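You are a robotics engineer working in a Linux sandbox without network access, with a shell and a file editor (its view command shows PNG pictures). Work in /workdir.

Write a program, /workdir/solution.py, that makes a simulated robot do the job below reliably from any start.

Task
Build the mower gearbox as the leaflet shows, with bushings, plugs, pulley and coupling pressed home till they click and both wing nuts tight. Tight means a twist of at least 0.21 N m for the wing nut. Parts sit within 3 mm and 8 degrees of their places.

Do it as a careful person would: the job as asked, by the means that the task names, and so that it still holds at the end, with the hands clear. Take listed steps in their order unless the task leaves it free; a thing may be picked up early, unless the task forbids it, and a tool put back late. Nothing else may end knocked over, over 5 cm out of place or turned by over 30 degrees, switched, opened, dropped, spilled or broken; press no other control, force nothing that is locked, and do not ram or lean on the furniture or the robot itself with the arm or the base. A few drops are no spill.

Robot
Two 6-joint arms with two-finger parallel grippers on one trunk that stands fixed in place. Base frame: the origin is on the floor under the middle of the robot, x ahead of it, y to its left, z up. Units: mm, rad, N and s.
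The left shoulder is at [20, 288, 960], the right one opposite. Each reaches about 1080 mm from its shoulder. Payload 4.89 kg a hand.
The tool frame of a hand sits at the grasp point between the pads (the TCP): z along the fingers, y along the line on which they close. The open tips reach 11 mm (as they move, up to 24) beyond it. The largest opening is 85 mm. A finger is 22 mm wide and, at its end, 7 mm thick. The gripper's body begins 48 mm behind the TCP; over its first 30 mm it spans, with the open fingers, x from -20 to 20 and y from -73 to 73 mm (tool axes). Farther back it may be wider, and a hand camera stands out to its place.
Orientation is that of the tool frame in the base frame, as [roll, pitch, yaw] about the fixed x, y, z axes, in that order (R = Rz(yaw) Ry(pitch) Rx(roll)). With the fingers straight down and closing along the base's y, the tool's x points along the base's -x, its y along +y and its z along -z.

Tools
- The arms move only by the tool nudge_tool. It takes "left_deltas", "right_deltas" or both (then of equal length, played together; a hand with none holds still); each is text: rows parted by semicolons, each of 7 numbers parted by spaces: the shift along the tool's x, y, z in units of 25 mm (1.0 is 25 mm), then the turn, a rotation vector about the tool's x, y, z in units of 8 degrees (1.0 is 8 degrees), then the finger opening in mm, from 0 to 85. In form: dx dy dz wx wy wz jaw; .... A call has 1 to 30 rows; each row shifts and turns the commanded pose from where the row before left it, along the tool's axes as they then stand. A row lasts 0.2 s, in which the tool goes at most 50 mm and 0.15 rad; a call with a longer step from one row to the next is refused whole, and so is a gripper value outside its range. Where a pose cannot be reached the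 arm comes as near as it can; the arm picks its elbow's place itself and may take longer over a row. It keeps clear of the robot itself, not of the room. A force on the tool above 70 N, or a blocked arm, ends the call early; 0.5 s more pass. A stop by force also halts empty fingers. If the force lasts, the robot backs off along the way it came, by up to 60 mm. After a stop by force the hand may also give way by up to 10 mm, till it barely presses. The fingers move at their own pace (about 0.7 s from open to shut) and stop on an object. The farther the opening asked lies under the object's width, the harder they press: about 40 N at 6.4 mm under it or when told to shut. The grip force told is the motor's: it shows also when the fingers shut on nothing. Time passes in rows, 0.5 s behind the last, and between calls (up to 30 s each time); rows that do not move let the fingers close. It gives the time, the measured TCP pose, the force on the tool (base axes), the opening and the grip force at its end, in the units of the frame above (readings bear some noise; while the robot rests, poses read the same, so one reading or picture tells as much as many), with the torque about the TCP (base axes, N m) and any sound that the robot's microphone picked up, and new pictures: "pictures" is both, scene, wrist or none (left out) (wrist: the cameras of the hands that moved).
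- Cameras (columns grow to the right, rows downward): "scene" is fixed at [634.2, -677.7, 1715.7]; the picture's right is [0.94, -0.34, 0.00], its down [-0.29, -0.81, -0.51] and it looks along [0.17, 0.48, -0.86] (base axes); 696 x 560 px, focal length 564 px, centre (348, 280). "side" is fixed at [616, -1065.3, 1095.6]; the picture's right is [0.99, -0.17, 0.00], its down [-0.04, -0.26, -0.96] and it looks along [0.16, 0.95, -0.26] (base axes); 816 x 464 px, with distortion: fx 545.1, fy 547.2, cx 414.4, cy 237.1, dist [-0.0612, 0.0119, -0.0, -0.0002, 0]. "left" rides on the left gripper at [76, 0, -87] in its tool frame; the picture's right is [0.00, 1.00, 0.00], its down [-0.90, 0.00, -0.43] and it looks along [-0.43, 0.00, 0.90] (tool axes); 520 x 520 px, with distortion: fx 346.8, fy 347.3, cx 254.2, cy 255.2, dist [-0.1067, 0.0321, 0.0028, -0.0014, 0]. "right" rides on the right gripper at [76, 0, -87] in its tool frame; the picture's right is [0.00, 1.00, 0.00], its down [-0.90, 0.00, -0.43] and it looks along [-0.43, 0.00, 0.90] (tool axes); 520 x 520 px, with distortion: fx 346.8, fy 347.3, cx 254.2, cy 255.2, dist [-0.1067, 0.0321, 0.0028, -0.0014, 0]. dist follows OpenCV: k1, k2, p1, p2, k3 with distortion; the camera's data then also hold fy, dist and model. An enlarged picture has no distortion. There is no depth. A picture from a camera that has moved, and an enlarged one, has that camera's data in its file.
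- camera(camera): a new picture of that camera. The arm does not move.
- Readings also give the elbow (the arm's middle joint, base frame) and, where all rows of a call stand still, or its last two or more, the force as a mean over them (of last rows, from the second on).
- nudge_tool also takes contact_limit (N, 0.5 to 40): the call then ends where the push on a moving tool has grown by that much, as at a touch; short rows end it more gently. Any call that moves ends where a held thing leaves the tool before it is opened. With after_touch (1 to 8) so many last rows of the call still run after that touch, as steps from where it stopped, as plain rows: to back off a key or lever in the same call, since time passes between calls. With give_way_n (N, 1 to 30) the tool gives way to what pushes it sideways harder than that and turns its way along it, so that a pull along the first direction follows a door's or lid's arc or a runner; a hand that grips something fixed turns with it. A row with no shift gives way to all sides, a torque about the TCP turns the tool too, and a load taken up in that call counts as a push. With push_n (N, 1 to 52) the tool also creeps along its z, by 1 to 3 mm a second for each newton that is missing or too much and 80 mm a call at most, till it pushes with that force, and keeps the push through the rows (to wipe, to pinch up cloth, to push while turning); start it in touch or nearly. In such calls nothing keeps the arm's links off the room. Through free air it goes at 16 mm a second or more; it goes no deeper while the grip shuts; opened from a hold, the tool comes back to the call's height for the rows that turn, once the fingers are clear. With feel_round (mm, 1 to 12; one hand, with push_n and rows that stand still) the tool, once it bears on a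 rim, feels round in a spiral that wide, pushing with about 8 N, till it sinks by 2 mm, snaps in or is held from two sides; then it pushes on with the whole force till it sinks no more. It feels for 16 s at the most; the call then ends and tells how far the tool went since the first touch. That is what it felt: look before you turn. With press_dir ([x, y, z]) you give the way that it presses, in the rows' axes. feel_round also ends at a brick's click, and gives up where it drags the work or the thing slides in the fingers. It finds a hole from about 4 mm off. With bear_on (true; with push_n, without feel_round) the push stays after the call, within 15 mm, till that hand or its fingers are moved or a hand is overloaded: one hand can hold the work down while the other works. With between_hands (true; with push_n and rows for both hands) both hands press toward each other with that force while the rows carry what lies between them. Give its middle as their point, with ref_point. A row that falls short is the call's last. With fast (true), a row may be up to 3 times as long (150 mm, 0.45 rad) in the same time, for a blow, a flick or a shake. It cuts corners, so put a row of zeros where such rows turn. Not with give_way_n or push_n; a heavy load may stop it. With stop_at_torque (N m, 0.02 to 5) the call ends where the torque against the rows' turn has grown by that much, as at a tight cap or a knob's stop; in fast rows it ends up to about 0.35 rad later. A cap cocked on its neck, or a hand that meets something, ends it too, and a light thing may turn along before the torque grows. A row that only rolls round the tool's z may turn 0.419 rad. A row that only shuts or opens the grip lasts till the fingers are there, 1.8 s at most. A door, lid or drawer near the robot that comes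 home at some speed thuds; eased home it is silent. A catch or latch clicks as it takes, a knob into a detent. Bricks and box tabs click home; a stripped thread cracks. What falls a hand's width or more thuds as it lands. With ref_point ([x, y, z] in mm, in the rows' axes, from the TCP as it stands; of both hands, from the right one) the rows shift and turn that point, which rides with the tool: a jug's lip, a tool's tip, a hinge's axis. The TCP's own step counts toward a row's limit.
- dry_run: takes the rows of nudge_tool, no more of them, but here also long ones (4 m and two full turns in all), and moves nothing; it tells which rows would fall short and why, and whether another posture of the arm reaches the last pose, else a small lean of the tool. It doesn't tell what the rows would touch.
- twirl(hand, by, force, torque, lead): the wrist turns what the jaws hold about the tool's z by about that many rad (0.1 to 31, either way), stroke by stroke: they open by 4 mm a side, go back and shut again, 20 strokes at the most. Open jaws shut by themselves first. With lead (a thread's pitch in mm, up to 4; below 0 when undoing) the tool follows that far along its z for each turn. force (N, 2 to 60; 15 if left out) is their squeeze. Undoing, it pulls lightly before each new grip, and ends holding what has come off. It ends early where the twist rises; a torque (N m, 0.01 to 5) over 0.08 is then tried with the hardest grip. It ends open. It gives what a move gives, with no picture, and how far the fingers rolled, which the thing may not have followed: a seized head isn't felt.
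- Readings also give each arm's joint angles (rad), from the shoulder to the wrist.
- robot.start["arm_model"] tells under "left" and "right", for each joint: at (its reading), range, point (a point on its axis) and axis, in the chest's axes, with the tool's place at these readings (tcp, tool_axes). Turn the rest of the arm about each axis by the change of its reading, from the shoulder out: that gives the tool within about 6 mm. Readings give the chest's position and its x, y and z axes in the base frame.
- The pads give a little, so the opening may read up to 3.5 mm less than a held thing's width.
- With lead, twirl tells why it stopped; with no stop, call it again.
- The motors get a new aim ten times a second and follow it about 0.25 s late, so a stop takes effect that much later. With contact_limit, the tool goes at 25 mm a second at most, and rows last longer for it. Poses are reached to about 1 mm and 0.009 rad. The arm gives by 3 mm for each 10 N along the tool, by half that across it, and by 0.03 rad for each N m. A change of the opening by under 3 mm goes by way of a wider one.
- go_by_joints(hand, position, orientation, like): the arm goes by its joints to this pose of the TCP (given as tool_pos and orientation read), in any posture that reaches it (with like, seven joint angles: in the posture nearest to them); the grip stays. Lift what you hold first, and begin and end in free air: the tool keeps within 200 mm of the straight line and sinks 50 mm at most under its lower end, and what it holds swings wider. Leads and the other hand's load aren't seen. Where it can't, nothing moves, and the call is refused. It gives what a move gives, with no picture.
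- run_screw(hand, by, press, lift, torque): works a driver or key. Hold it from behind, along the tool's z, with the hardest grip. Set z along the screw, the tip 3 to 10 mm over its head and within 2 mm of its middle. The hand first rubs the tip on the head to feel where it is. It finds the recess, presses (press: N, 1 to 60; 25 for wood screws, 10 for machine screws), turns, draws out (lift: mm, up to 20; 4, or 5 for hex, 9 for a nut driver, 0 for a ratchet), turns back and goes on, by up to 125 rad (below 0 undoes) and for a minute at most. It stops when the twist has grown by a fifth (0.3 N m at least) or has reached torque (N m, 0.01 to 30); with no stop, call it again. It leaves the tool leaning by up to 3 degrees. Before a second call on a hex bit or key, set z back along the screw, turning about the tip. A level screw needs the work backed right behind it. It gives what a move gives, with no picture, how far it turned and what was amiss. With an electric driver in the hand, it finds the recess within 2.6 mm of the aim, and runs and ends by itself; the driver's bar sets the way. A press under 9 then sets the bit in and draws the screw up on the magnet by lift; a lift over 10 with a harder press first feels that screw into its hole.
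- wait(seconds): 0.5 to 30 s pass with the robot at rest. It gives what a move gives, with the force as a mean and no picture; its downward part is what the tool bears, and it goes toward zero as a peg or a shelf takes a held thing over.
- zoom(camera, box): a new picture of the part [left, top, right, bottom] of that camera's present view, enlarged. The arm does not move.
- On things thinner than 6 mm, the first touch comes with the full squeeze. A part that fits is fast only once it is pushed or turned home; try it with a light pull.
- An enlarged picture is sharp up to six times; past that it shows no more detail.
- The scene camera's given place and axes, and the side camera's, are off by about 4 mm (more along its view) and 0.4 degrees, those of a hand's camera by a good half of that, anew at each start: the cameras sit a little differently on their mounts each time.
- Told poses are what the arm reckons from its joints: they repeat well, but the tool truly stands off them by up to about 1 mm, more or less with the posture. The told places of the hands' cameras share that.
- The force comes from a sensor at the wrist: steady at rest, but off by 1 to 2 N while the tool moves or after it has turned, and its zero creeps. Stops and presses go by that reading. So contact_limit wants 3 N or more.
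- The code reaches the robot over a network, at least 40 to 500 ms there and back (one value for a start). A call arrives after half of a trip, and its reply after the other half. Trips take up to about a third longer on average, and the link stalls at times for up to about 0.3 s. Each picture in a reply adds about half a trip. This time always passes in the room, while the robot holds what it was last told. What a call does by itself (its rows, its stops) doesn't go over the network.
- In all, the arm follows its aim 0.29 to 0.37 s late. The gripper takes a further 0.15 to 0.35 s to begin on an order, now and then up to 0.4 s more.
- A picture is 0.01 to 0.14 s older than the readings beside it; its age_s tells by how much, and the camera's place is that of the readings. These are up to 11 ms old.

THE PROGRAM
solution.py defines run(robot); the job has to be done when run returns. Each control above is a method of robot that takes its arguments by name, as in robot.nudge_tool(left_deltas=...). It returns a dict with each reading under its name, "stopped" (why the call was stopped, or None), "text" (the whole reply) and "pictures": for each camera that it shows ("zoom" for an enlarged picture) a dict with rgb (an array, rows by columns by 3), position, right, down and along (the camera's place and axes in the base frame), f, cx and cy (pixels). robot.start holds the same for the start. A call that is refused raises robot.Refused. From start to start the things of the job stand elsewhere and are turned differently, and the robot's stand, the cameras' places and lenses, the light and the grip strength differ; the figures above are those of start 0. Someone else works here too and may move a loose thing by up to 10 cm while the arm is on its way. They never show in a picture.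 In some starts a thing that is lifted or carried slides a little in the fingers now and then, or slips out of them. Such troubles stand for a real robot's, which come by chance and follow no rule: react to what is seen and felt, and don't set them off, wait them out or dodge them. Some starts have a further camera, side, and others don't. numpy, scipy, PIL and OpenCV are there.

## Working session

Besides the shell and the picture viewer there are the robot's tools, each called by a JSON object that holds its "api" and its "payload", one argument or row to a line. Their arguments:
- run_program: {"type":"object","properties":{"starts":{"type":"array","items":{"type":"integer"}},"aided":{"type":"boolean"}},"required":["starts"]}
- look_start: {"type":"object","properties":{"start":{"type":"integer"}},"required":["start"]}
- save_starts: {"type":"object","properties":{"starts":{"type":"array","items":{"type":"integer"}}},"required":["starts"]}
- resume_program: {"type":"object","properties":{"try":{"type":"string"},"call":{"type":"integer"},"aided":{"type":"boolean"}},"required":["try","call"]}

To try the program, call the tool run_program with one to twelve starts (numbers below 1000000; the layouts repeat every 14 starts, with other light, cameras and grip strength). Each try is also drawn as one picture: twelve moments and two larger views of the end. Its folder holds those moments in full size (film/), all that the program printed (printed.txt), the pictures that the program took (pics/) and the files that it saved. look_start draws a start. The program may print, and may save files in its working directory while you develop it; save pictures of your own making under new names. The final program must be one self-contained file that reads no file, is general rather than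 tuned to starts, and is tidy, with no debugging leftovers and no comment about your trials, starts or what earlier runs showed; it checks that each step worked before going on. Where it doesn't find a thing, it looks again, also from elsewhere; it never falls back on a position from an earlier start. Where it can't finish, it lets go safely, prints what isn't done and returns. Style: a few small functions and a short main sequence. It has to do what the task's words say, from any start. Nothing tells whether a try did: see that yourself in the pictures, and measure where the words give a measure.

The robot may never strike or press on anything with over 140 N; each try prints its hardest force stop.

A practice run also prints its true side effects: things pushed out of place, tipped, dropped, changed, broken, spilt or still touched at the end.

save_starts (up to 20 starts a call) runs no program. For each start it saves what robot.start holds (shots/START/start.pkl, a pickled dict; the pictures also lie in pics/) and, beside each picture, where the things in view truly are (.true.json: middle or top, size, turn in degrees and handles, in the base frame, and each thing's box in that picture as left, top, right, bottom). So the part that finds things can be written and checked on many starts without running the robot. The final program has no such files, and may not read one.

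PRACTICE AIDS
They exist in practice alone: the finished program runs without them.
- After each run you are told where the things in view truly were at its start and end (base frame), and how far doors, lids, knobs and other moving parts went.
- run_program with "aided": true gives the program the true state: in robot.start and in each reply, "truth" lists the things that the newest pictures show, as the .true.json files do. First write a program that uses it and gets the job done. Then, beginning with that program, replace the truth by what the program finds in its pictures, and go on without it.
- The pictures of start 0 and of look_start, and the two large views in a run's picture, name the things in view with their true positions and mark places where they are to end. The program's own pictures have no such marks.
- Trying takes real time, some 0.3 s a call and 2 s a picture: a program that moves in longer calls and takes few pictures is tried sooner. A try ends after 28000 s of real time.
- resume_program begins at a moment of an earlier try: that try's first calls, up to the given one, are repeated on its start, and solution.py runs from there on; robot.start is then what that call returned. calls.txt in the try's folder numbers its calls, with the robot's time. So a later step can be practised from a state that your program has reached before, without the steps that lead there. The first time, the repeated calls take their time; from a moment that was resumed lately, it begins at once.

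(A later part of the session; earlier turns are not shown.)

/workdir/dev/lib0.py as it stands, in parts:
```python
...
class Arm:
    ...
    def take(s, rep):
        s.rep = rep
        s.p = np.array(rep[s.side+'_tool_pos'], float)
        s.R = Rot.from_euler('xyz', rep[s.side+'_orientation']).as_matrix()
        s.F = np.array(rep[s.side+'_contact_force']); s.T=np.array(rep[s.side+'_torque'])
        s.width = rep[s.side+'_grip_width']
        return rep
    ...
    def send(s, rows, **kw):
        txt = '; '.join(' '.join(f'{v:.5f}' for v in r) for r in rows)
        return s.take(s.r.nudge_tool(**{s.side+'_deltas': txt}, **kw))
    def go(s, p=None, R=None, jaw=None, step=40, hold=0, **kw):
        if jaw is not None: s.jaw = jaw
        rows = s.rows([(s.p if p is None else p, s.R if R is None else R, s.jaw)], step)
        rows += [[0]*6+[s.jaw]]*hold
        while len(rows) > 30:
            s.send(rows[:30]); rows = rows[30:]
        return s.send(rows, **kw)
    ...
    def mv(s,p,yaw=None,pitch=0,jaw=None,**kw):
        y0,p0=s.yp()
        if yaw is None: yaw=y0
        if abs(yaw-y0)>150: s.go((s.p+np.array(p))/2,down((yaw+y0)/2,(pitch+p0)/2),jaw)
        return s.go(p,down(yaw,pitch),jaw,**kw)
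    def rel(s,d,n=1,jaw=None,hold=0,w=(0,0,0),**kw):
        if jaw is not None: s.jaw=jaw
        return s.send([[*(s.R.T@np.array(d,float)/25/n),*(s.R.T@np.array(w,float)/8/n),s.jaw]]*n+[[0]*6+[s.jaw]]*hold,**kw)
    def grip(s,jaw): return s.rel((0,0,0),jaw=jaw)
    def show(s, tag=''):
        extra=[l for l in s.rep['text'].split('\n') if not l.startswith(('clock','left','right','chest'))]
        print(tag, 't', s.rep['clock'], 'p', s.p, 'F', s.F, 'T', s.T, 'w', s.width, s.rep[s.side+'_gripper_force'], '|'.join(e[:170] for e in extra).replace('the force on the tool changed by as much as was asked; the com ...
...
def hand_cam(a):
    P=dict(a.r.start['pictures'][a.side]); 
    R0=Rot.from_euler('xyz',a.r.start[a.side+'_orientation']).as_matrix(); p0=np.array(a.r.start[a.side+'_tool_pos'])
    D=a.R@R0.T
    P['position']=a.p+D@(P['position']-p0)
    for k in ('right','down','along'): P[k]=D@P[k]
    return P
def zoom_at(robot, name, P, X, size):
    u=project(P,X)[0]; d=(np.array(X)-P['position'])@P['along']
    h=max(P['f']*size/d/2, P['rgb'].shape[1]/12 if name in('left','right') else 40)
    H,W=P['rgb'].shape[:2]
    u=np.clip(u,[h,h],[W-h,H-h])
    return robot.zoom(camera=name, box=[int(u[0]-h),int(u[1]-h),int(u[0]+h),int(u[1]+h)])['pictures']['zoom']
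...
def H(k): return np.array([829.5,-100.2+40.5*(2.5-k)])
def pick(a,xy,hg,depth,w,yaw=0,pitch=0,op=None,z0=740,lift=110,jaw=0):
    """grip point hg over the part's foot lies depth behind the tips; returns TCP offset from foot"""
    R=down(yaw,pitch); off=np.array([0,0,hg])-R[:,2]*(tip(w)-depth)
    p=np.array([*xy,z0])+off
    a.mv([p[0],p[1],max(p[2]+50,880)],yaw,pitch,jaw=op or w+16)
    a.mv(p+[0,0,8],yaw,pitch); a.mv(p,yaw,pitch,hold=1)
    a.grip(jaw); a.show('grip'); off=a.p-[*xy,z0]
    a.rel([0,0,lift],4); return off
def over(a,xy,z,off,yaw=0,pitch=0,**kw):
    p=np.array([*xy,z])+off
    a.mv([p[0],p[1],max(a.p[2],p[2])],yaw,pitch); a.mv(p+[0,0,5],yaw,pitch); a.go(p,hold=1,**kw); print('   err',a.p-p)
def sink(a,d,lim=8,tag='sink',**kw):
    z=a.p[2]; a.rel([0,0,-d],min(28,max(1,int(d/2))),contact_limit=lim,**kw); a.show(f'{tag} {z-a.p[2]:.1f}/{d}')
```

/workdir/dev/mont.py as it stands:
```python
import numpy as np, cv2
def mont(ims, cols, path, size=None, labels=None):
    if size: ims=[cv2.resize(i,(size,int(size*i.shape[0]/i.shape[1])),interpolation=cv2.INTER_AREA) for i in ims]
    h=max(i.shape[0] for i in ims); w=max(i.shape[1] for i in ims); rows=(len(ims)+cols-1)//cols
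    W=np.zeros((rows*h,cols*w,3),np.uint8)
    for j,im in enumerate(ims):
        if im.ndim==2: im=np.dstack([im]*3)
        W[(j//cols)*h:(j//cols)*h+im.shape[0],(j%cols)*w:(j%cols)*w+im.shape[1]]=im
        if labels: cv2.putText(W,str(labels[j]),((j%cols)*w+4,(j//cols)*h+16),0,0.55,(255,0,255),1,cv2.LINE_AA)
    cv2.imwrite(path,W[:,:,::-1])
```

View /workdir/runs/009_start0/film.png

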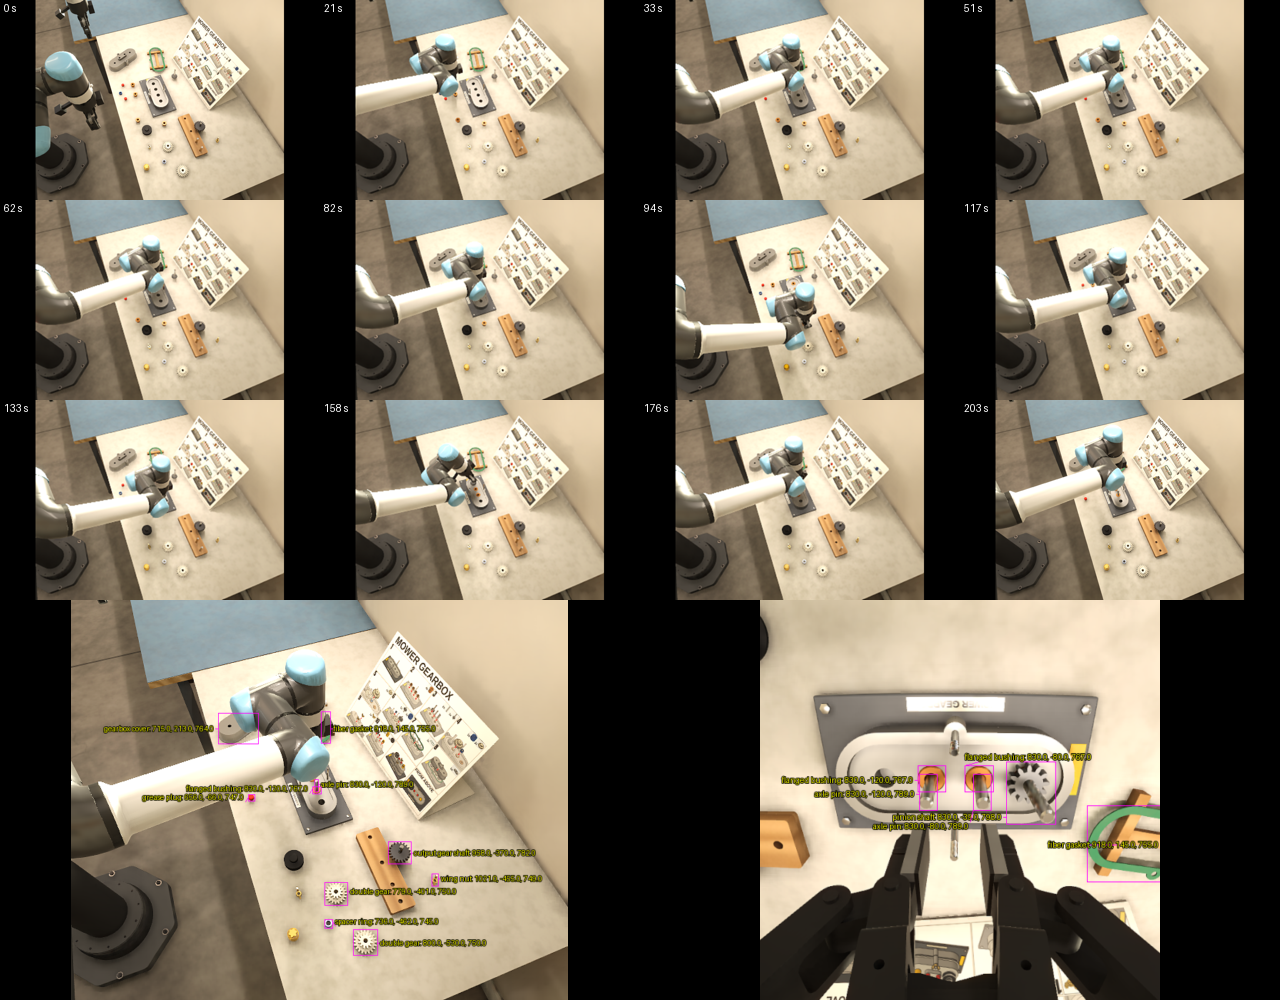

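```bash
cd /workdir/dev
cat > e7.py <<'EOF'
def run(robot):
    a = Arm(robot,'right'); a.jaw=0
    a.show('start')
    a.rel([0,0,110],4,pictures='both'); a.show('lift')
    a.mv([832,-161,a.p[2]],0,pictures='both'); a.show('carry')
    a.mv([832,-161,820],0,pictures='both'); a.show('down')
    for k in range(2):
        a.take(robot.wait(seconds=1)); robot.camera(camera='scene')
EOF
cat lib0.py e7.py > ../solution.py
```

```text
(no output)
```

{"api": "resume_program", "payload": {
  "try": "009_start0",
  "call": 73
}}

```text
start 0: the program ran to its end; ended at 145 s after 7 calls; force stops 0; side effects: none; picture: runs/010_start0/film.png
truly, at the start (base frame, mm): pinion shaft middle [965.0, -25.0, 782.0], turned -145.0 degrees; output gear shaft middle [958.0, -370.0, 782.0], turned 139.0 degrees; axle pin middle [915.0, -431.0, 779.0], turned -90.0 degrees; double gear middle [779.0, -401.0, 750.0], turned 22.0 degrees; spacer ring middle [639.0, -19.0, 745.0], turned -112.0 degrees; axle pin middle [915.0, -475.0, 779.0], turned -90.0 degrees; double gear middle [800.0, -530.0, 750.0], turned 114.0 degrees; spacer ring middle [736.0, -462.0, 745.0], turned -97.0 degrees; fiber gasket middle [918.0, 145.0, 755.0], turned -100.0 degrees; gearbox cover middle [715.0, 213.0, 764.0], turned -154.0 degrees; flanged bushing middle [716.0, -61.0, 750.0], turned 95.0 degrees; flanged bushing middle [683.0, -218.0, 750.0], turned -75.0 degrees; flanged bushing middle [804.0, -283.0, 750.0], turned -81.0 degrees; flanged bushing middle [720.0, 7.0, 750.0], turned 40.0 degrees; wing nut middle [1021.0, -455.0, 749.0], turned 49.0 degrees; grease plug middle [656.0, -66.0, 747.0], turned -103.0 degrees
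truly, at the end (base frame, mm): pinion shaft middle [965.0, -25.0, 782.0], turned -145.0 degrees; output gear shaft middle [958.0, -370.0, 782.0], turned 139.0 degrees; axle pin middle [915.0, -431.0, 779.0], turned -90.0 degrees; double gear middle [779.0, -401.0, 750.0], turned 22.0 degrees; spacer ring middle [639.0, -19.0, 745.0], turned -112.0 degrees; axle pin middle [915.0, -475.0, 779.0], turned -90.0 degrees; double gear middle [800.0, -530.0, 750.0], turned 114.0 degrees; spacer ring middle [736.0, -462.0, 745.0], turned -97.0 degrees; fiber gasket middle [918.0, 145.0, 755.0], turned -100.0 degrees; gearbox cover middle [715.0, 213.0, 764.0], turned -154.0 degrees; flanged bushing middle [830.0, -39.0, 767.0], turned 96.0 degrees; flanged bushing middle [680.0, -238.0, 750.0], turned -33.0 degrees; flanged bushing middle [801.0, -276.0, 750.0], turned -75.0 degrees; flanged bushing middle [720.0, 7.0, 750.0], turned 40.0 degrees; wing nut middle [1021.0, -455.0, 749.0], turned 49.0 degrees; grease plug middle [656.0, -66.0, 747.0], turned -103.0 degrees
start t 136.8 p [ 694.9 -143.3  768.7] F [-0.2  0.5 -0.1] T [-0.08 -0.02  0.02] w 0.0 32.0 
lift t 138.3 p [ 694.7 -143.6  878.5] F [-0.1  0.   0.2] T [ 0.01 -0.01  0.01] w 0.0 32.1 
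carry t 140.1 p [ 831.4 -161.1  877.4] F [ 0.2  0.2 -0.2] T [-0.03  0.03 -0.03] w 0.0 32.7 
down t 141.4 p [ 832.9 -160.8  819.9] F [-0.4  0.3  0.3] T [-0.06 -0.04 -0.01] w 0.0 32.7
```

```bash
cd /workdir; paste runs/009_start0/calls.txt runs/010_start0/calls.txt | sed -n '36,76p' | sed 's/nudge_tool//g' | tr '\n' ';'
```

```text
36 61.1 s 	36 61.1 s ;37 62.5 s 	37 62.5 s ;38 63.9 s 	38 63.9 s ;39 65.8 s 	39 65.8 s ;40 67.0 s 	40 67.0 s ;41 69.0 s 	41 69.0 s ;42 70.4 s 	42 70.4 s ;43 71.6 s 	43 71.6 s ;44 73.2 s 	44 73.2 s ;45 74.8 s 	45 75.2 s ;46 76.8 s 	46 77.2 s ;47 78.0 s 	47 78.4 s ;48 79.2 s 	48 79.6 s ;49 81.6 s 	49 82.0 s ;50 82.9 s 	50 83.6 s ;51 83.9 s 	51 84.6 s ;52 85.5 s 	52 86.2 s ;53 88.2 s 	53 88.9 s ;54 89.6 s 	54 90.3 s ;55 91.6 s 	55 92.3 s ;56 93.0 s 	56 93.7 s ;57 94.2 s 	57 94.9 s ;58 95.6 s 	58 96.3 s ;59 97.2 s 	59 97.8 s ;60 99.0 s 	60 98.8 s ;61 100.2 s 	61 100.0 s ;62 101.3 s 	62 101.2 s ;63 103.1 s 	63 103.6 s ;64 108.8 s 	64 121.2 s ;65 110.9 s 	65 123.6 s ;66 111.9 s 	66 124.6 s ;67 114.1 s 	67 126.8 s ;68 116.9 s 	68 129.4 s ;69 118.3 s 	69 130.8 s ;70 120.1 s 	70 132.6 s ;71 121.5 s 	71 134.0 s ;72 122.6 s 	72 135.2 s ;73 124.2 s 	73 136.8 s ;74 125.8 s 	74 138.3 s ;75 128.1 s 	75 140.1 s ;76 129.3 s 	76 141.4 s ;
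```

View /workdir/runs/010_start0/film.png

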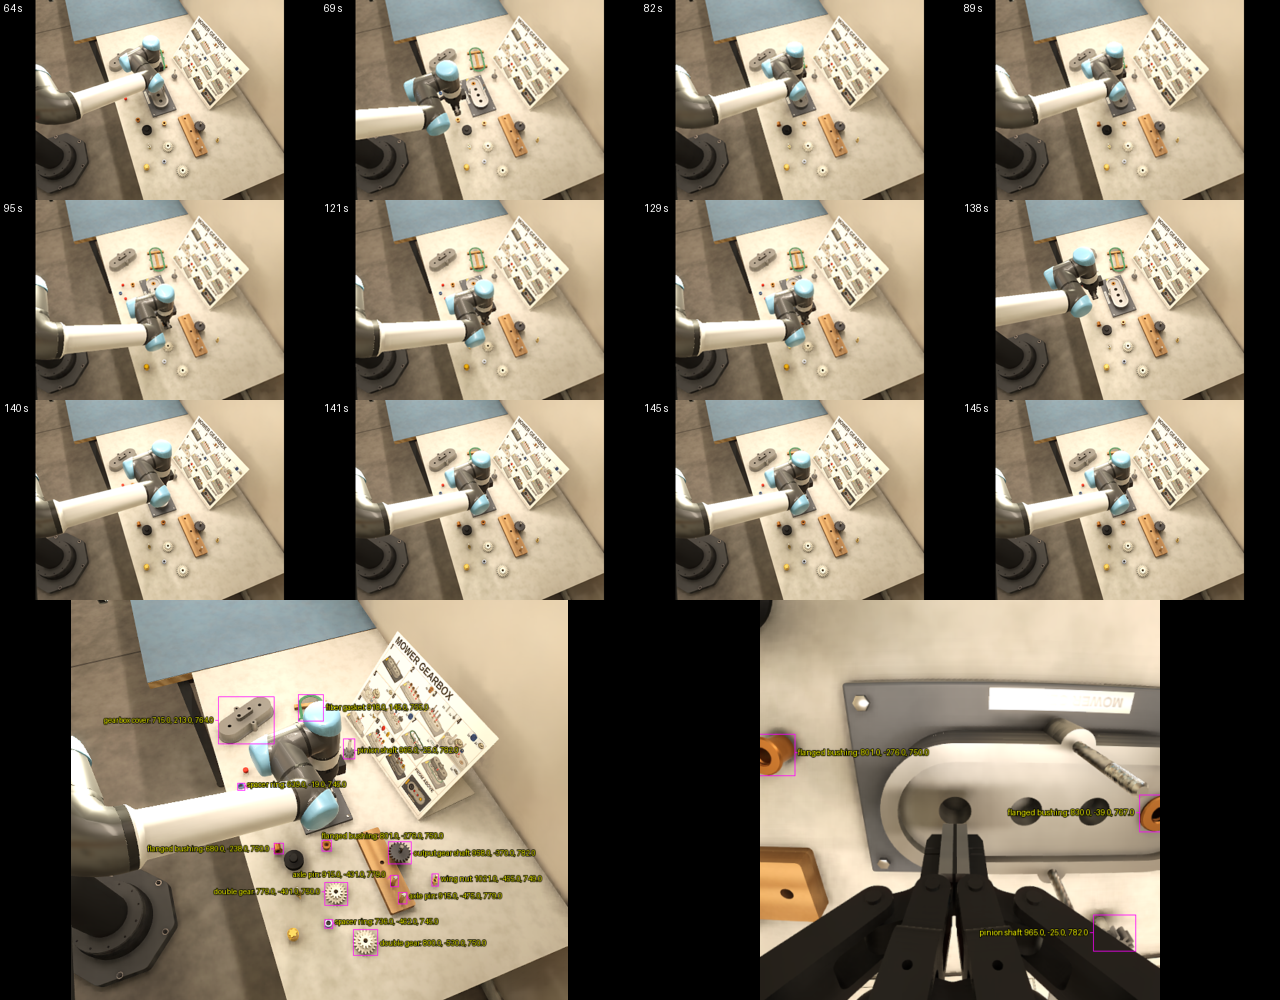

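```bash
cd /workdir/dev
cat > e8.py <<'EOF'
def run(robot):
    a = Arm(robot,'right'); ims=[]
    a.mv([700,-200,950],0)
    for xy,depth,jaw in (((682.1,-217.9),5,0),((803.1,-282.9),14,0),((719.1,7.1),14,21),((715.1,-60.9),5,21)):
        off=pick(a,xy,19,depth,24,lift=35,jaw=jaw); a.show(f'--- depth {depth} jaw {jaw}')
        for k in range(4):
            if k in (0,3): ims.append(zoom_at(robot,'right',hand_cam(a),a.p+[0,0,-24+depth-5],45)['rgb'])
            s=lambda d:[*(np.array(d)/25),0,0,0,jaw]
            a.send([s((0,0,-30))]*2+[s((0,30,0))]*2+[s((0,-30,0))]*2+[s((30,0,0))]*2+[s((-30,0,0))]*2+[s((0,0,30))]*2); a.show('shake')
            if a.width<15: break
        a.rel([0,0,-34],4); a.grip(40); a.rel([0,0,90],3)
    pickle.dump(ims,open('ims.pkl','wb'))
EOF
cat lib0.py e8.py > ../solution.py
```

```text
(no output)
```

{"api": "run_program", "payload": {
  "starts": [0,14]
}}

```text
start 0: the program ran to its end; ended at 102 s after 57 calls; force stops 0; side effects: none; picture: runs/011_start0/film.png
truly, at the start (base frame, mm): pinion shaft middle [965.0, -25.0, 782.0], turned -145.0 degrees; output gear shaft middle [958.0, -370.0, 782.0], turned 139.0 degrees; axle pin middle [915.0, -431.0, 779.0], turned -90.0 degrees; double gear middle [779.0, -401.0, 750.0], turned 22.0 degrees; spacer ring middle [639.0, -19.0, 745.0], turned -112.0 degrees; axle pin middle [915.0, -475.0, 779.0], turned -90.0 degrees; double gear middle [800.0, -530.0, 750.0], turned 114.0 degrees; spacer ring middle [736.0, -462.0, 745.0], turned -97.0 degrees; fiber gasket middle [918.0, 145.0, 755.0], turned -100.0 degrees; gearbox cover middle [715.0, 213.0, 764.0], turned -154.0 degrees; flanged bushing middle [716.0, -61.0, 750.0], turned 95.0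 degrees; flanged bushing middle [683.0, -218.0, 750.0], turned -75.0 degrees; flanged bushing middle [804.0, -283.0, 750.0], turned -81.0 degrees; flanged bushing middle [720.0, 7.0, 750.0], turned 40.0 degrees; wing nut middle [1021.0, -455.0, 749.0], turned 49.0 degrees; grease plug middle [656.0, -66.0, 747.0], turned -103.0 degrees
truly, at the end (base frame, mm): pinion shaft middle [965.0, -25.0, 782.0], turned -145.0 degrees; output gear shaft middle [958.0, -370.0, 782.0], turned 139.0 degrees; axle pin middle [915.0, -431.0, 779.0], turned -90.0 degrees; double gear middle [779.0, -401.0, 750.0], turned 22.0 degrees; spacer ring middle [639.0, -19.0, 745.0], turned -112.0 degrees; axle pin middle [915.0, -475.0, 779.0], turned -90.0 degrees; double gear middle [800.0, -530.0, 750.0], turned 114.0 degrees; spacer ring middle [736.0, -462.0, 745.0], turned -97.0 degrees; fiber gasket middle [918.0, 145.0, 755.0], turned -100.0 degrees; gearbox cover middle [715.0, 213.0, 764.0], turned -154.0 degrees; flanged bushing middle [715.0, -60.0, 750.0], turned 96.0 degrees; flanged bushing middle [683.0, -217.0, 750.0], turned -75.0 degrees; flanged bushing middle [805.0, -283.0, 750.0], turned -78.0 degrees; flanged bushing middle [720.0, 8.0, 750.0], turned 44.0 degrees; wing nut middle [1021.0, -455.0, 749.0], turned 49.0 degrees; grease plug middle [656.0, -66.0, 747.0], turned -103.0 degrees
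grip t 8.1 p [ 681.3 -217.7  777.8] F [0.5 0.1 1.3] T [0.   0.01 0.  ] w 23.2 40.1 
--- depth 5 jaw 0 t 9.7 p [ 681.7 -217.5  812.4] F [ 0.   0.2 -0.6] T [-0.04 -0.01 -0.02] w 23.2 40.0 
shake t 13.0 p [ 681.6 -217.8  813.4] F [ 0.  -0.1  0. ] T [0.02 0.01 0.  ] w 23.2 40.2 
shake t 16.2 p [ 682.  -217.9  813.2] F [-0.1  0.1  0.4] T [-0.02  0.    0.01] w 23.2 40.0 
shake t 19.4 p [ 681.8 -217.7  813.1] F [ 0.1  0.1 -0.1] T [-0.02  0.01  0.02] w 23.2 40.2 
shake t 22.7 p [ 681.3 -217.8  813.5] F [0.1 0.3 0. ] T [-0.05  0.03 -0.01] w 23.2 40.2 
grip t 32.9 p [ 803.2 -283.1  769.2] F [0.5 0.1 0.7] T [-0.07  0.06 -0.01] w 23.2 39.8 
--- depth 14 jaw 0 t 34.4 p [ 802.7 -283.   803.7] F [ 0.1  0.1 -0.3] T [-0.02  0.02 -0.02] w 23.2 39.7 
shake t 37.8 p [ 803.1 -282.9  804.5] F [ 0.5  0.  -0.2] T [ 0.    0.07 -0.01] w 23.2 39.3 
shake t 41.0 p [ 802.9 -282.7  804.6] F [0.4 0.  0.6] T [ 0.02  0.05 -0.02] w 23.2 40.1 
shake t 44.2 p [ 803.  -282.7  804.5] F [0.1 0.3 0.4] T [-0.05  0.02  0.01] w 23.2 40.2 
shake t 47.5 p [ 803.2 -282.8  804.4] F [ 0.8 -0.3  0.1] T [ 0.06  0.1  -0.01] w 23.2 39.6 
grip t 58.2 p [718.9   7.8 768.7] F [ 0.7 -0.4  0.6] T [0.05 0.1  0.  ] w 23.2 6.4 
--- depth 14 jaw 21 t 59.8 p [718.6   7.6 803.3] F [ 0.4  0.1 -0.3] T [-0.03  0.06 -0.03] w 23.2 7.6 
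shake t 63.1 p [718.8   7.7 803.8] F [0.7 0.  0. ] T [0.   0.11 0.  ] w 23.2 6.5 
shake t 66.3 p [718.4   8.  803.8] F [ 0.5 -0.5 -0.4] T [ 0.07  0.06 -0.01] w 23.2 7.0 
shake t 69.5 p [718.7   7.9 803.7] F [0.5 0.  0.2] T [-0.02  0.08 -0.02] w 23.2 7.0 
shake t 72.9 p [718.5   7.9 803.8] F [ 0.7 -0.1  0.2] T [0.01 0.1  0.  ] w 23.2 6.7 
grip t 83.3 p [715.7 -60.8 778.3] F [0.6 0.3 0.2] T [-0.04  0.06  0.01] w 23.6 11.7 
--- depth 5 jaw 21 t 84.9 p [715.4 -60.8 813.7] F [ 0.6 -0.1 -0.2] T [0.   0.08 0.  ] w 23.6 11.2 
shake t 88.2 p [715.6 -60.6 814. ] F [ 1.1  0.5 -0.2] T [-0.06  0.18  0.01] w 23.6 11.4 
shake t 91.4 p [715.7 -60.7 814. ] F [ 0.9  0.1 -0.2] T [0.   0.13 0.01] w 23.6 11.4 
shake t 94.6 p [715.2 -60.6 813.5] F [0.5 0.7 0. ] T [-0.09  0.06  0.  ] w 23.6 11.3 
shake t 97.9 p [715.6 -60.6 813.6] F [0.7 0.3 0. ] T [-0.03  0.09 -0.02] w 23.6 11.1

start 14: the program ran to its end; ended at 119 s after 57 calls; force stops 0; side effects: none; picture: runs/011_start14/film.png
truly, at the start (base frame, mm): pinion shaft middle [965.0, -25.0, 782.0], turned -145.0 degrees; output gear shaft middle [958.0, -370.0, 782.0], turned 139.0 degrees; axle pin middle [915.0, -431.0, 779.0], turned -90.0 degrees; double gear middle [779.0, -401.0, 750.0], turned 22.0 degrees; spacer ring middle [639.0, -19.0, 745.0], turned -112.0 degrees; axle pin middle [915.0, -475.0, 779.0], turned -90.0 degrees; double gear middle [800.0, -530.0, 750.0], turned 114.0 degrees; spacer ring middle [736.0, -462.0, 745.0], turned -97.0 degrees; fiber gasket middle [918.0, 145.0, 755.0], turned -100.0 degrees; gearbox cover middle [715.0, 213.0, 764.0], turned -154.0 degrees; flanged bushing middle [716.0, -61.0, 750.0], turned 95.0 degrees; flanged bushing middle [683.0, -218.0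, 750.0], turned -75.0 degrees; flanged bushing middle [804.0, -283.0, 750.0], turned -81.0 degrees; flanged bushing middle [720.0, 7.0, 750.0], turned 40.0 degrees; wing nut middle [1021.0, -455.0, 749.0], turned 49.0 degrees; grease plug middle [656.0, -66.0, 747.0], turned -103.0 degrees
truly, at the end (base frame, mm): pinion shaft middle [965.0, -25.0, 782.0], turned -145.0 degrees; output gear shaft middle [958.0, -370.0, 782.0], turned 139.0 degrees; axle pin middle [915.0, -431.0, 779.0], turned -90.0 degrees; double gear middle [779.0, -401.0, 750.0], turned 22.0 degrees; spacer ring middle [639.0, -19.0, 745.0], turned -112.0 degrees; axle pin middle [915.0, -475.0, 779.0], turned -90.0 degrees; double gear middle [800.0, -530.0, 750.0], turned 114.0 degrees; spacer ring middle [736.0, -462.0, 745.0], turned -97.0 degrees; fiber gasket middle [918.0, 145.0, 755.0], turned -100.0 degrees; gearbox cover middle [715.0, 213.0, 764.0], turned -154.0 degrees; flanged bushing middle [716.0, -61.0, 750.0], turned 96.0 degrees; flanged bushing middle [683.0, -219.0, 750.0], turned -75.0 degrees; flanged bushing middle [805.0, -283.0, 750.0], turned -78.0 degrees; flanged bushing middle [720.0, 6.0, 750.0], turned 43.0 degrees; wing nut middle [1021.0, -455.0, 749.0], turned 49.0 degrees; grease plug middle [656.0, -66.0, 747.0], turned -103.0 degrees
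grip t 11.3 p [ 681.5 -218.5  777.8] F [-0.2  0.2  0.9] T [ 0.   -0.02  0.  ] w 23.1 20.9 
--- depth 5 jaw 0 t 13.2 p [ 681.7 -218.5  812.8] F [ 0.2 -0.1 -0.5] T [ 0.    0.03 -0.01] w 23.1 21.1 
shake t 17.2 p [ 682.3 -218.1  813.4] F [ 0.  -0.1 -0.2] T [-0.01 -0.01  0.02] w 23.1 20.5 
shake t 20.6 p [ 682.5 -218.1  813.5] F [-0.3 -0.2  0.3] T [ 0.02 -0.06  0.01] w 23.1 20.9 
shake t 24.2 p [ 682.  -218.3  813.4] F [0.1 0.3 0.1] T [-0.05  0.01  0.  ] w 23.1 21.3 
shake t 28.2 p [ 682.4 -218.5  813.2] F [0.  0.1 0.1] T [-0.01 -0.01  0.03] w 23.1 20.8 
grip t 40.1 p [ 802.3 -282.2  768.4] F [-0.4 -0.1  0.3] T [-0.01 -0.06  0.  ] w 23.1 21.1 
--- depth 14 jaw 0 t 41.9 p [ 802.6 -282.8  804. ] F [0.2 0.1 0.2] T [-0.01  0.02 -0.01] w 23.1 20.5 
shake t 45.9 p [ 803.  -282.6  803.5] F [-0.3 -0.1 -0.2] T [ 0.02 -0.04  0.02] w 23.1 20.8 
shake t 49.3 p [ 802.7 -282.6  803.8] F [ 0.1 -0.2 -0.1] T [0.01 0.   0.01] w 23.1 20.5 
shake t 52.8 p [ 802.8 -282.6  803.7] F [ 0.   0.  -0.3] T [ 0.   -0.02  0.01] w 23.1 20.9 
shake t 56.6 p [ 803.2 -282.8  803.5] F [ 0.1  0.1 -0.2] T [-0.01  0.02  0.  ] w 23.1 20.7 
grip t 69.2 p [718.5   6.8 768.7] F [ 0.1 -0.5  0.8] T [0.04 0.   0.01] w 23.1 3.3 
--- depth 14 jaw 21 t 71.0 p [718.4   6.7 803.1] F [-0.1 -0.1 -0.4] T [ 0.01 -0.01 -0.01] w 23.1 3.2 
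shake t 75.0 p [719.1   6.8 803.6] F [-0.1  0.3 -0.3] T [-0.05 -0.02  0.  ] w 23.1 4.0 
shake t 78.4 p [719.2   6.3 803.6] F [-0.2 -0.1  0. ] T [ 0.01 -0.03  0.02] w 23.1 3.6 
shake t 81.9 p [719.    6.9 804. ] F [ 0.3 -0.1 -0.1] T [0.02 0.04 0.  ] w 23.1 3.1 
shake t 85.8 p [719.    6.6 803.7] F [ 0.1 -0.1 -0.3] T [0.01 0.01 0.01] w 23.1 2.7 
grip t 97.2 p [715.2 -60.4 778.5] F [0.4 0.3 0.2] T [-0.05  0.05  0.  ] w 23.7 5.0 
--- depth 5 jaw 21 t 99.0 p [715.4 -61.1 813.4] F [ 0.1  0.3 -0.6] T [-0.06  0.01 -0.02] w 23.7 5.0 
shake t 103.0 p [715.4 -61.  813.4] F [0.3 0.3 0.2] T [-0.05  0.05  0.01] w 23.7 4.9 
shake t 106.5 p [715.5 -61.5 813.3] F [-0.2  0.3 -0.5] T [-0.05 -0.03  0.02] w 23.7 5.0 
shake t 109.9 p [715.5 -60.9 813.5] F [-0.1  0.6  0. ] T [-0.07 -0.01  0.02] w 23.7 5.2 
shake t 113.9 p [715.2 -61.  813.3] F [ 0.2  0.1 -0.3] T [-0.03  0.04  0.01] w 23.7 4.9
```

```bash
cd /workdir/dev; ls -la --time-style=full-iso ../runs/011_start0/ims.pkl ../runs/011_start14/ims.pkl; python3 - <<'EOF'
from meas import *
ims=pickle.load(open('../runs/011_start0/ims.pkl','rb'))+pickle.load(open('../runs/011_start14/ims.pkl','rb'))
mont(ims,8,'/tmp/a.png',size=250)
EOF
```

```text
-rw-r--r-- 1 agent agent 6490106 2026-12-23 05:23:22.073951697 +0000 ../runs/011_start0/ims.pkl
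-rw-r--r-- 1 agent agent 6490106 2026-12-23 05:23:41.329951697 +0000 ../runs/011_start14/ims.pkl
```

View /tmp/a.png

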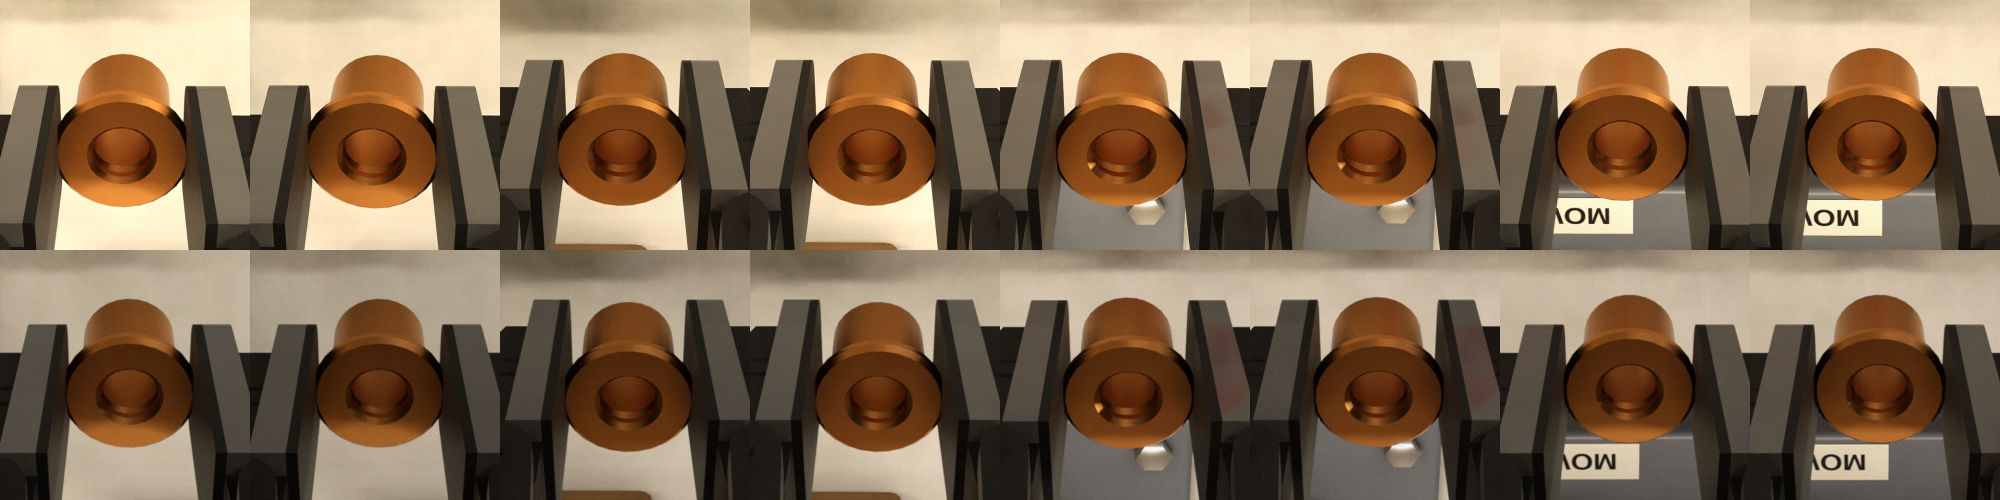

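```bash
cd /workdir/dev
cat > e9.py <<'EOF'
def press(a,xy,top,yaw=None):
    a.go([a.p[0],a.p[1],max(a.p[2]+10,top+24+8)]); a.go([*xy,top+24+8],jaw=0,hold=3); sink(a,22,15,'press'); a.rel([0,0,70],3)
def run(robot):
    a = Arm(robot,'right'); b=Arm(robot,'left')
    b.mv([450,450,1100],0,0)
    for k,xy in ((1,(715.1,-61)),(2,(682.1,-217.9)),(3,(803.1,-282.9)),(4,(719.1,7.1))):
        off=pick(a,xy,19,8,24,lift=60)
        over(a,H(k),777,off); sink(a,14); a.grip(32); press(a,H(k),780)
    off=pick(a,(964.1,-24.9),70,10,10,15,24,op=30)
    over(a,H(1),780,off,15,24); sink(a,23); a.grip(25); a.rel([0,0,70],3)
    for k,xy in ((2,(914.3,-431)),(3,(914.3,-475))):
        off=pick(a,xy,58,10,10,90,0,op=30,z0=746)
        over(a,H(k),780,off,90,0); sink(a,23); a.grip(25); a.rel([0,0,70],3)
    off=pick(a,(638.3,-19),6,4,18,90); over(a,H(3),825,off,90); sink(a,47,tag='spacer'); a.grip(26); a.rel([0,0,90],3)
    off=pick(a,(778.1,-400.7),16,4.5,33,97); over(a,H(2),825,off,90,pictures='wrist'); sink(a,49,tag='gear1'); a.grip(42); a.rel([0,0,90],3,pictures='wrist')
    # gear1 small teeth at 15+30k: s_a=.5 -> mesh needs s_b=0: yaw=9 mod 18; put it wrong on purpose (yaw 0 mod 18)
    off=pick(a,(799.1,-529.9),16,4.5,33,99); over(a,H(3),825,off,93); sink(a,38,tag='gear2')
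    if a.rep['stopped']:
        for k in range(5):
            a.rel([0,0,0],1,w=(0,0,-3)); sink(a,a.p[2]-off[2]-787,6,tag='gear2 again')
            if a.p[2]-off[2]<790: break
    a.grip(42); a.rel([0,0,90],3,pictures='wrist')
    off=pick(a,(735.1,-461.9),6,4,18,90); over(a,H(2),825,off,90); sink(a,27,tag='spacer'); a.grip(26); a.rel([0,0,90],3)
    off=pick(a,(957.1,-370),72,10,10,0,12,op=30,lift=130); over(a,H(4),815,off,0,12); sink(a,58,tag='out')
    if a.rep['stopped']:
        for k in range(5):
            if a.p[2]-off[2]<759: break
            a.rel([0,0,0],1,w=(0,0,-3)); sink(a,a.p[2]-off[2]-756,6,tag='out again')
    a.grip(25); a.rel([0,0,70],3,pictures='wrist')
    a.mv([600,-350,1000],0,0)
    off=pick(b,(934.5,240.6),0.7,3,9.7,-10,0,op=22,z0=754,lift=110); over(b,(829.8,-3),845,off,0,pictures='both'); sink(b,12,4,'gasket',pictures='wrist'); sink(b,40,4,'gasket'); b.grip(15); b.rel([0,0,110],4,pictures='both')
    off=pick(b,(714.4,212.5),43,5,62,-64.3,8,op=76,lift=130); over(b,(829.8,-100),845,off,0,8,pictures='both'); sink(b,30,8,'cover'); sink(b,36,8,'cover'); b.grip(72); b.rel([0,0,70],4,pictures='both')
    b.mv([500,400,1050],0,0)
    a.mv([800,-100,920],0,0,pictures='wrist')
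EOF
cat lib0.py e9.py > ../solution.py
```

```text
(no output)
```

{"api": "run_program", "payload": {
  "starts": [0]
}}

```text
start 0: the program ran to its end; ended at 331 s after 186 calls; force stops 7, the hardest at 109 N; side effects: none; picture: runs/012_start0/film.png
truly, at the start (base frame, mm): pinion shaft middle [965.0, -25.0, 782.0], turned -145.0 degrees; output gear shaft middle [958.0, -370.0, 782.0], turned 139.0 degrees; axle pin middle [915.0, -431.0, 779.0], turned -90.0 degrees; double gear middle [779.0, -401.0, 750.0], turned 22.0 degrees; spacer ring middle [639.0, -19.0, 745.0], turned -112.0 degrees; axle pin middle [915.0, -475.0, 779.0], turned -90.0 degrees; double gear middle [800.0, -530.0, 750.0], turned 114.0 degrees; spacer ring middle [736.0, -462.0, 745.0], turned -97.0 degrees; fiber gasket middle [918.0, 145.0, 755.0], turned -100.0 degrees; gearbox cover middle [715.0, 213.0, 764.0], turned -154.0 degrees; flanged bushing middle [716.0, -61.0, 750.0], turned 95.0 degrees; flanged bushing middle [683.0, -218.0, 750.0], turned -75.0 degrees; flanged bushing middle [804.0, -283.0, 750.0], turned -81.0 degrees; flanged bushing middle [720.0, 7.0, 750.0], turned 40.0 degrees; wing nut middle [1021.0, -455.0, 749.0], turned 49.0 degrees; grease plug middle [656.0, -66.0, 747.0], turned -103.0 degrees
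truly, at the end (base frame, mm): pinion shaft middle [830.0, -39.0, 798.0], turned -147.0 degrees; output gear shaft middle [727.0, -326.0, 764.0], turned 147.0 degrees; axle pin middle [830.0, -79.0, 789.0], turned -89.0 degrees; double gear middle [830.0, -79.0, 784.0], turned 16.0 degrees; spacer ring middle [830.0, -120.0, 763.0], turned -121.0 degrees; axle pin middle [832.0, -126.0, 789.0], turned -106.0 degrees; double gear middle [832.0, -126.0, 790.0], turned 96.0 degrees; spacer ring middle [830.0, -79.0, 800.0], turned -99.0 degrees; fiber gasket middle [830.0, -100.0, 781.0], turned -90.0 degrees; gearbox cover middle [830.0, -100.0, 814.0], turned -90.0 degrees; flanged bushing middle [830.0, -39.0, 767.0], turned 99.0 degrees; flanged bushing middle [746.0, -165.0, 750.0], turned 149.0 degrees; flanged bushing middle [751.0, -346.0, 750.0], turned -74.0 degrees; flanged bushing middle [704.0, -125.0, 750.0], turned -160.0 degrees; wing nut middle [1021.0, -455.0, 749.0], turned 49.0 degrees; grease plug middle [656.0, -66.0, 747.0], turned -103.0 degrees
0.1  0.02] w 33.6 40.1 stops so far: 7, the hardest at 109 N
grip t 228.6 p [ 735.4 -462.4  765.4] F [ 0.1 -0.1  0. ] T [ 0.07 -0.01  0.05] w 18.0 39.9 stops so far: 7, the hardest at 109 N
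   err [-0.2  -0.15 -0.3 ]
spacer 27.1/27 t 238.6 p [830.1 -80.8 823. ] F [-0.2  0.5  0.2] T [-0.07 -0.02  0.  ] w 18.0 39.5 stops so far: 7, the hardest at 109 N
grip t 248.5 p [ 954.6 -369.7  825.7] F [-2.6 -2.7 -1. ] T [ 0.14 -0.41  0.07] w 10.0 40.1 stops so far: 7, the hardest at 109 N
   err [ 0.5  -0.05  0.4 ]
out 37.1/58 t 259.7 p [ 828.5 -160.6  864. ] F [-0.1 -0.9 -0.8] T [0.12 0.02 0.04] w 10.0 39.9 stops so far: 7, the hardest at 109 N|stopped in row 23 (right hand): 
out again 0.2/22.399999999999977 t 262.1 p [ 828.4 -160.8  863.9] F [ 0.1 -0.6 -0.9] T [0.07 0.04 0.01] w 10.0 39.8 stops so far: 7, the hardest at 109 N|stopped in row 4 (right hand): 
out again 0.2/22.299999999999955 t 264.5 p [ 828.3 -160.8  863.8] F [ 0.3  0.2 -1.2] T [-0.01  0.03 -0.03] w 10.0 39.8 stops so far: 7, the hardest at 109 N|stopped in row 4 (right hand): 
out again 0.0/22.0 t 266.8 p [ 827.8 -160.5  863.7] F [-0.2 -0.2  0.2] T [ 0.    0.01 -0.02] w 10.0 39.9 stops so far: 7, the hardest at 109 N|stopped in row 4 (right hand): 
out again 0.2/22.09999999999991 t 269.3 p [ 828.1 -160.5  863.6] F [ 0.2 -0.6 -0.4] T [ 0.07  0.02 -0.01] w 10.0 39.9 stops so far: 7, the hardest at 109 N|stopped in row 4 (right hand): 
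out again 0.0/21.799999999999955 t 271.6 p [ 828.1 -161.   863.5] F [ 0.  -0.3 -0.3] T [ 0.05 -0.01  0.01] w 10.0 39.9 stops so far: 7, the hardest at 109 N|stopped in row 4 (right hand): 
grip t 284.8 p [935.  240.2 774.9] F [1.5 0.3 0.5] T [-0.03  0.21  0.01] w 11.6 40.3 stops so far: 7, the hardest at 109 N
   err [-0.1 -0.1 -0.4]
gasket 11.9/12 t 292.9 p [830.7  -3.8 853.6] F [ 0.2 -0.2  0.1] T [0.04 0.02 0.  ] w 11.6 39.4 stops so far: 7, the hardest at 109 N
gasket 34.3/40 t 297.5 p [830.3  -4.  819.3] F [-0.9 -0.3  1. ] T [-0.08 -0.06 -0.05] w 11.2 39.6 stops so far: 7, the hardest at 109 N|stopped in row 20 (left hand): 
grip t 308.1 p [713.2 214.3 795.4] F [ 1.7  3.  -1. ] T [-0.48  0.59 -0.17] w 62.4 39.6 stops so far: 7, the hardest at 109 N
   err [ 0.2  0.2 -0.3]
cover 29.6/30 t 318.4 p [828.2 -98.9 870.5] F [ 1.6 -1.1 -3.5] T [-0.07 -0.05  0.05] w 62.0 39.4 stops so far: 7, the hardest at 109 N
cover 4.5/36 t 320.2 p [829.5 -98.5 866. ] F [ 2.2 -2.  -3.8] T [ 0.   -0.17  0.01] w 62.0 39.2 stops so far: 7, the hardest at 109 N|stopped in row 6 (left hand):
```

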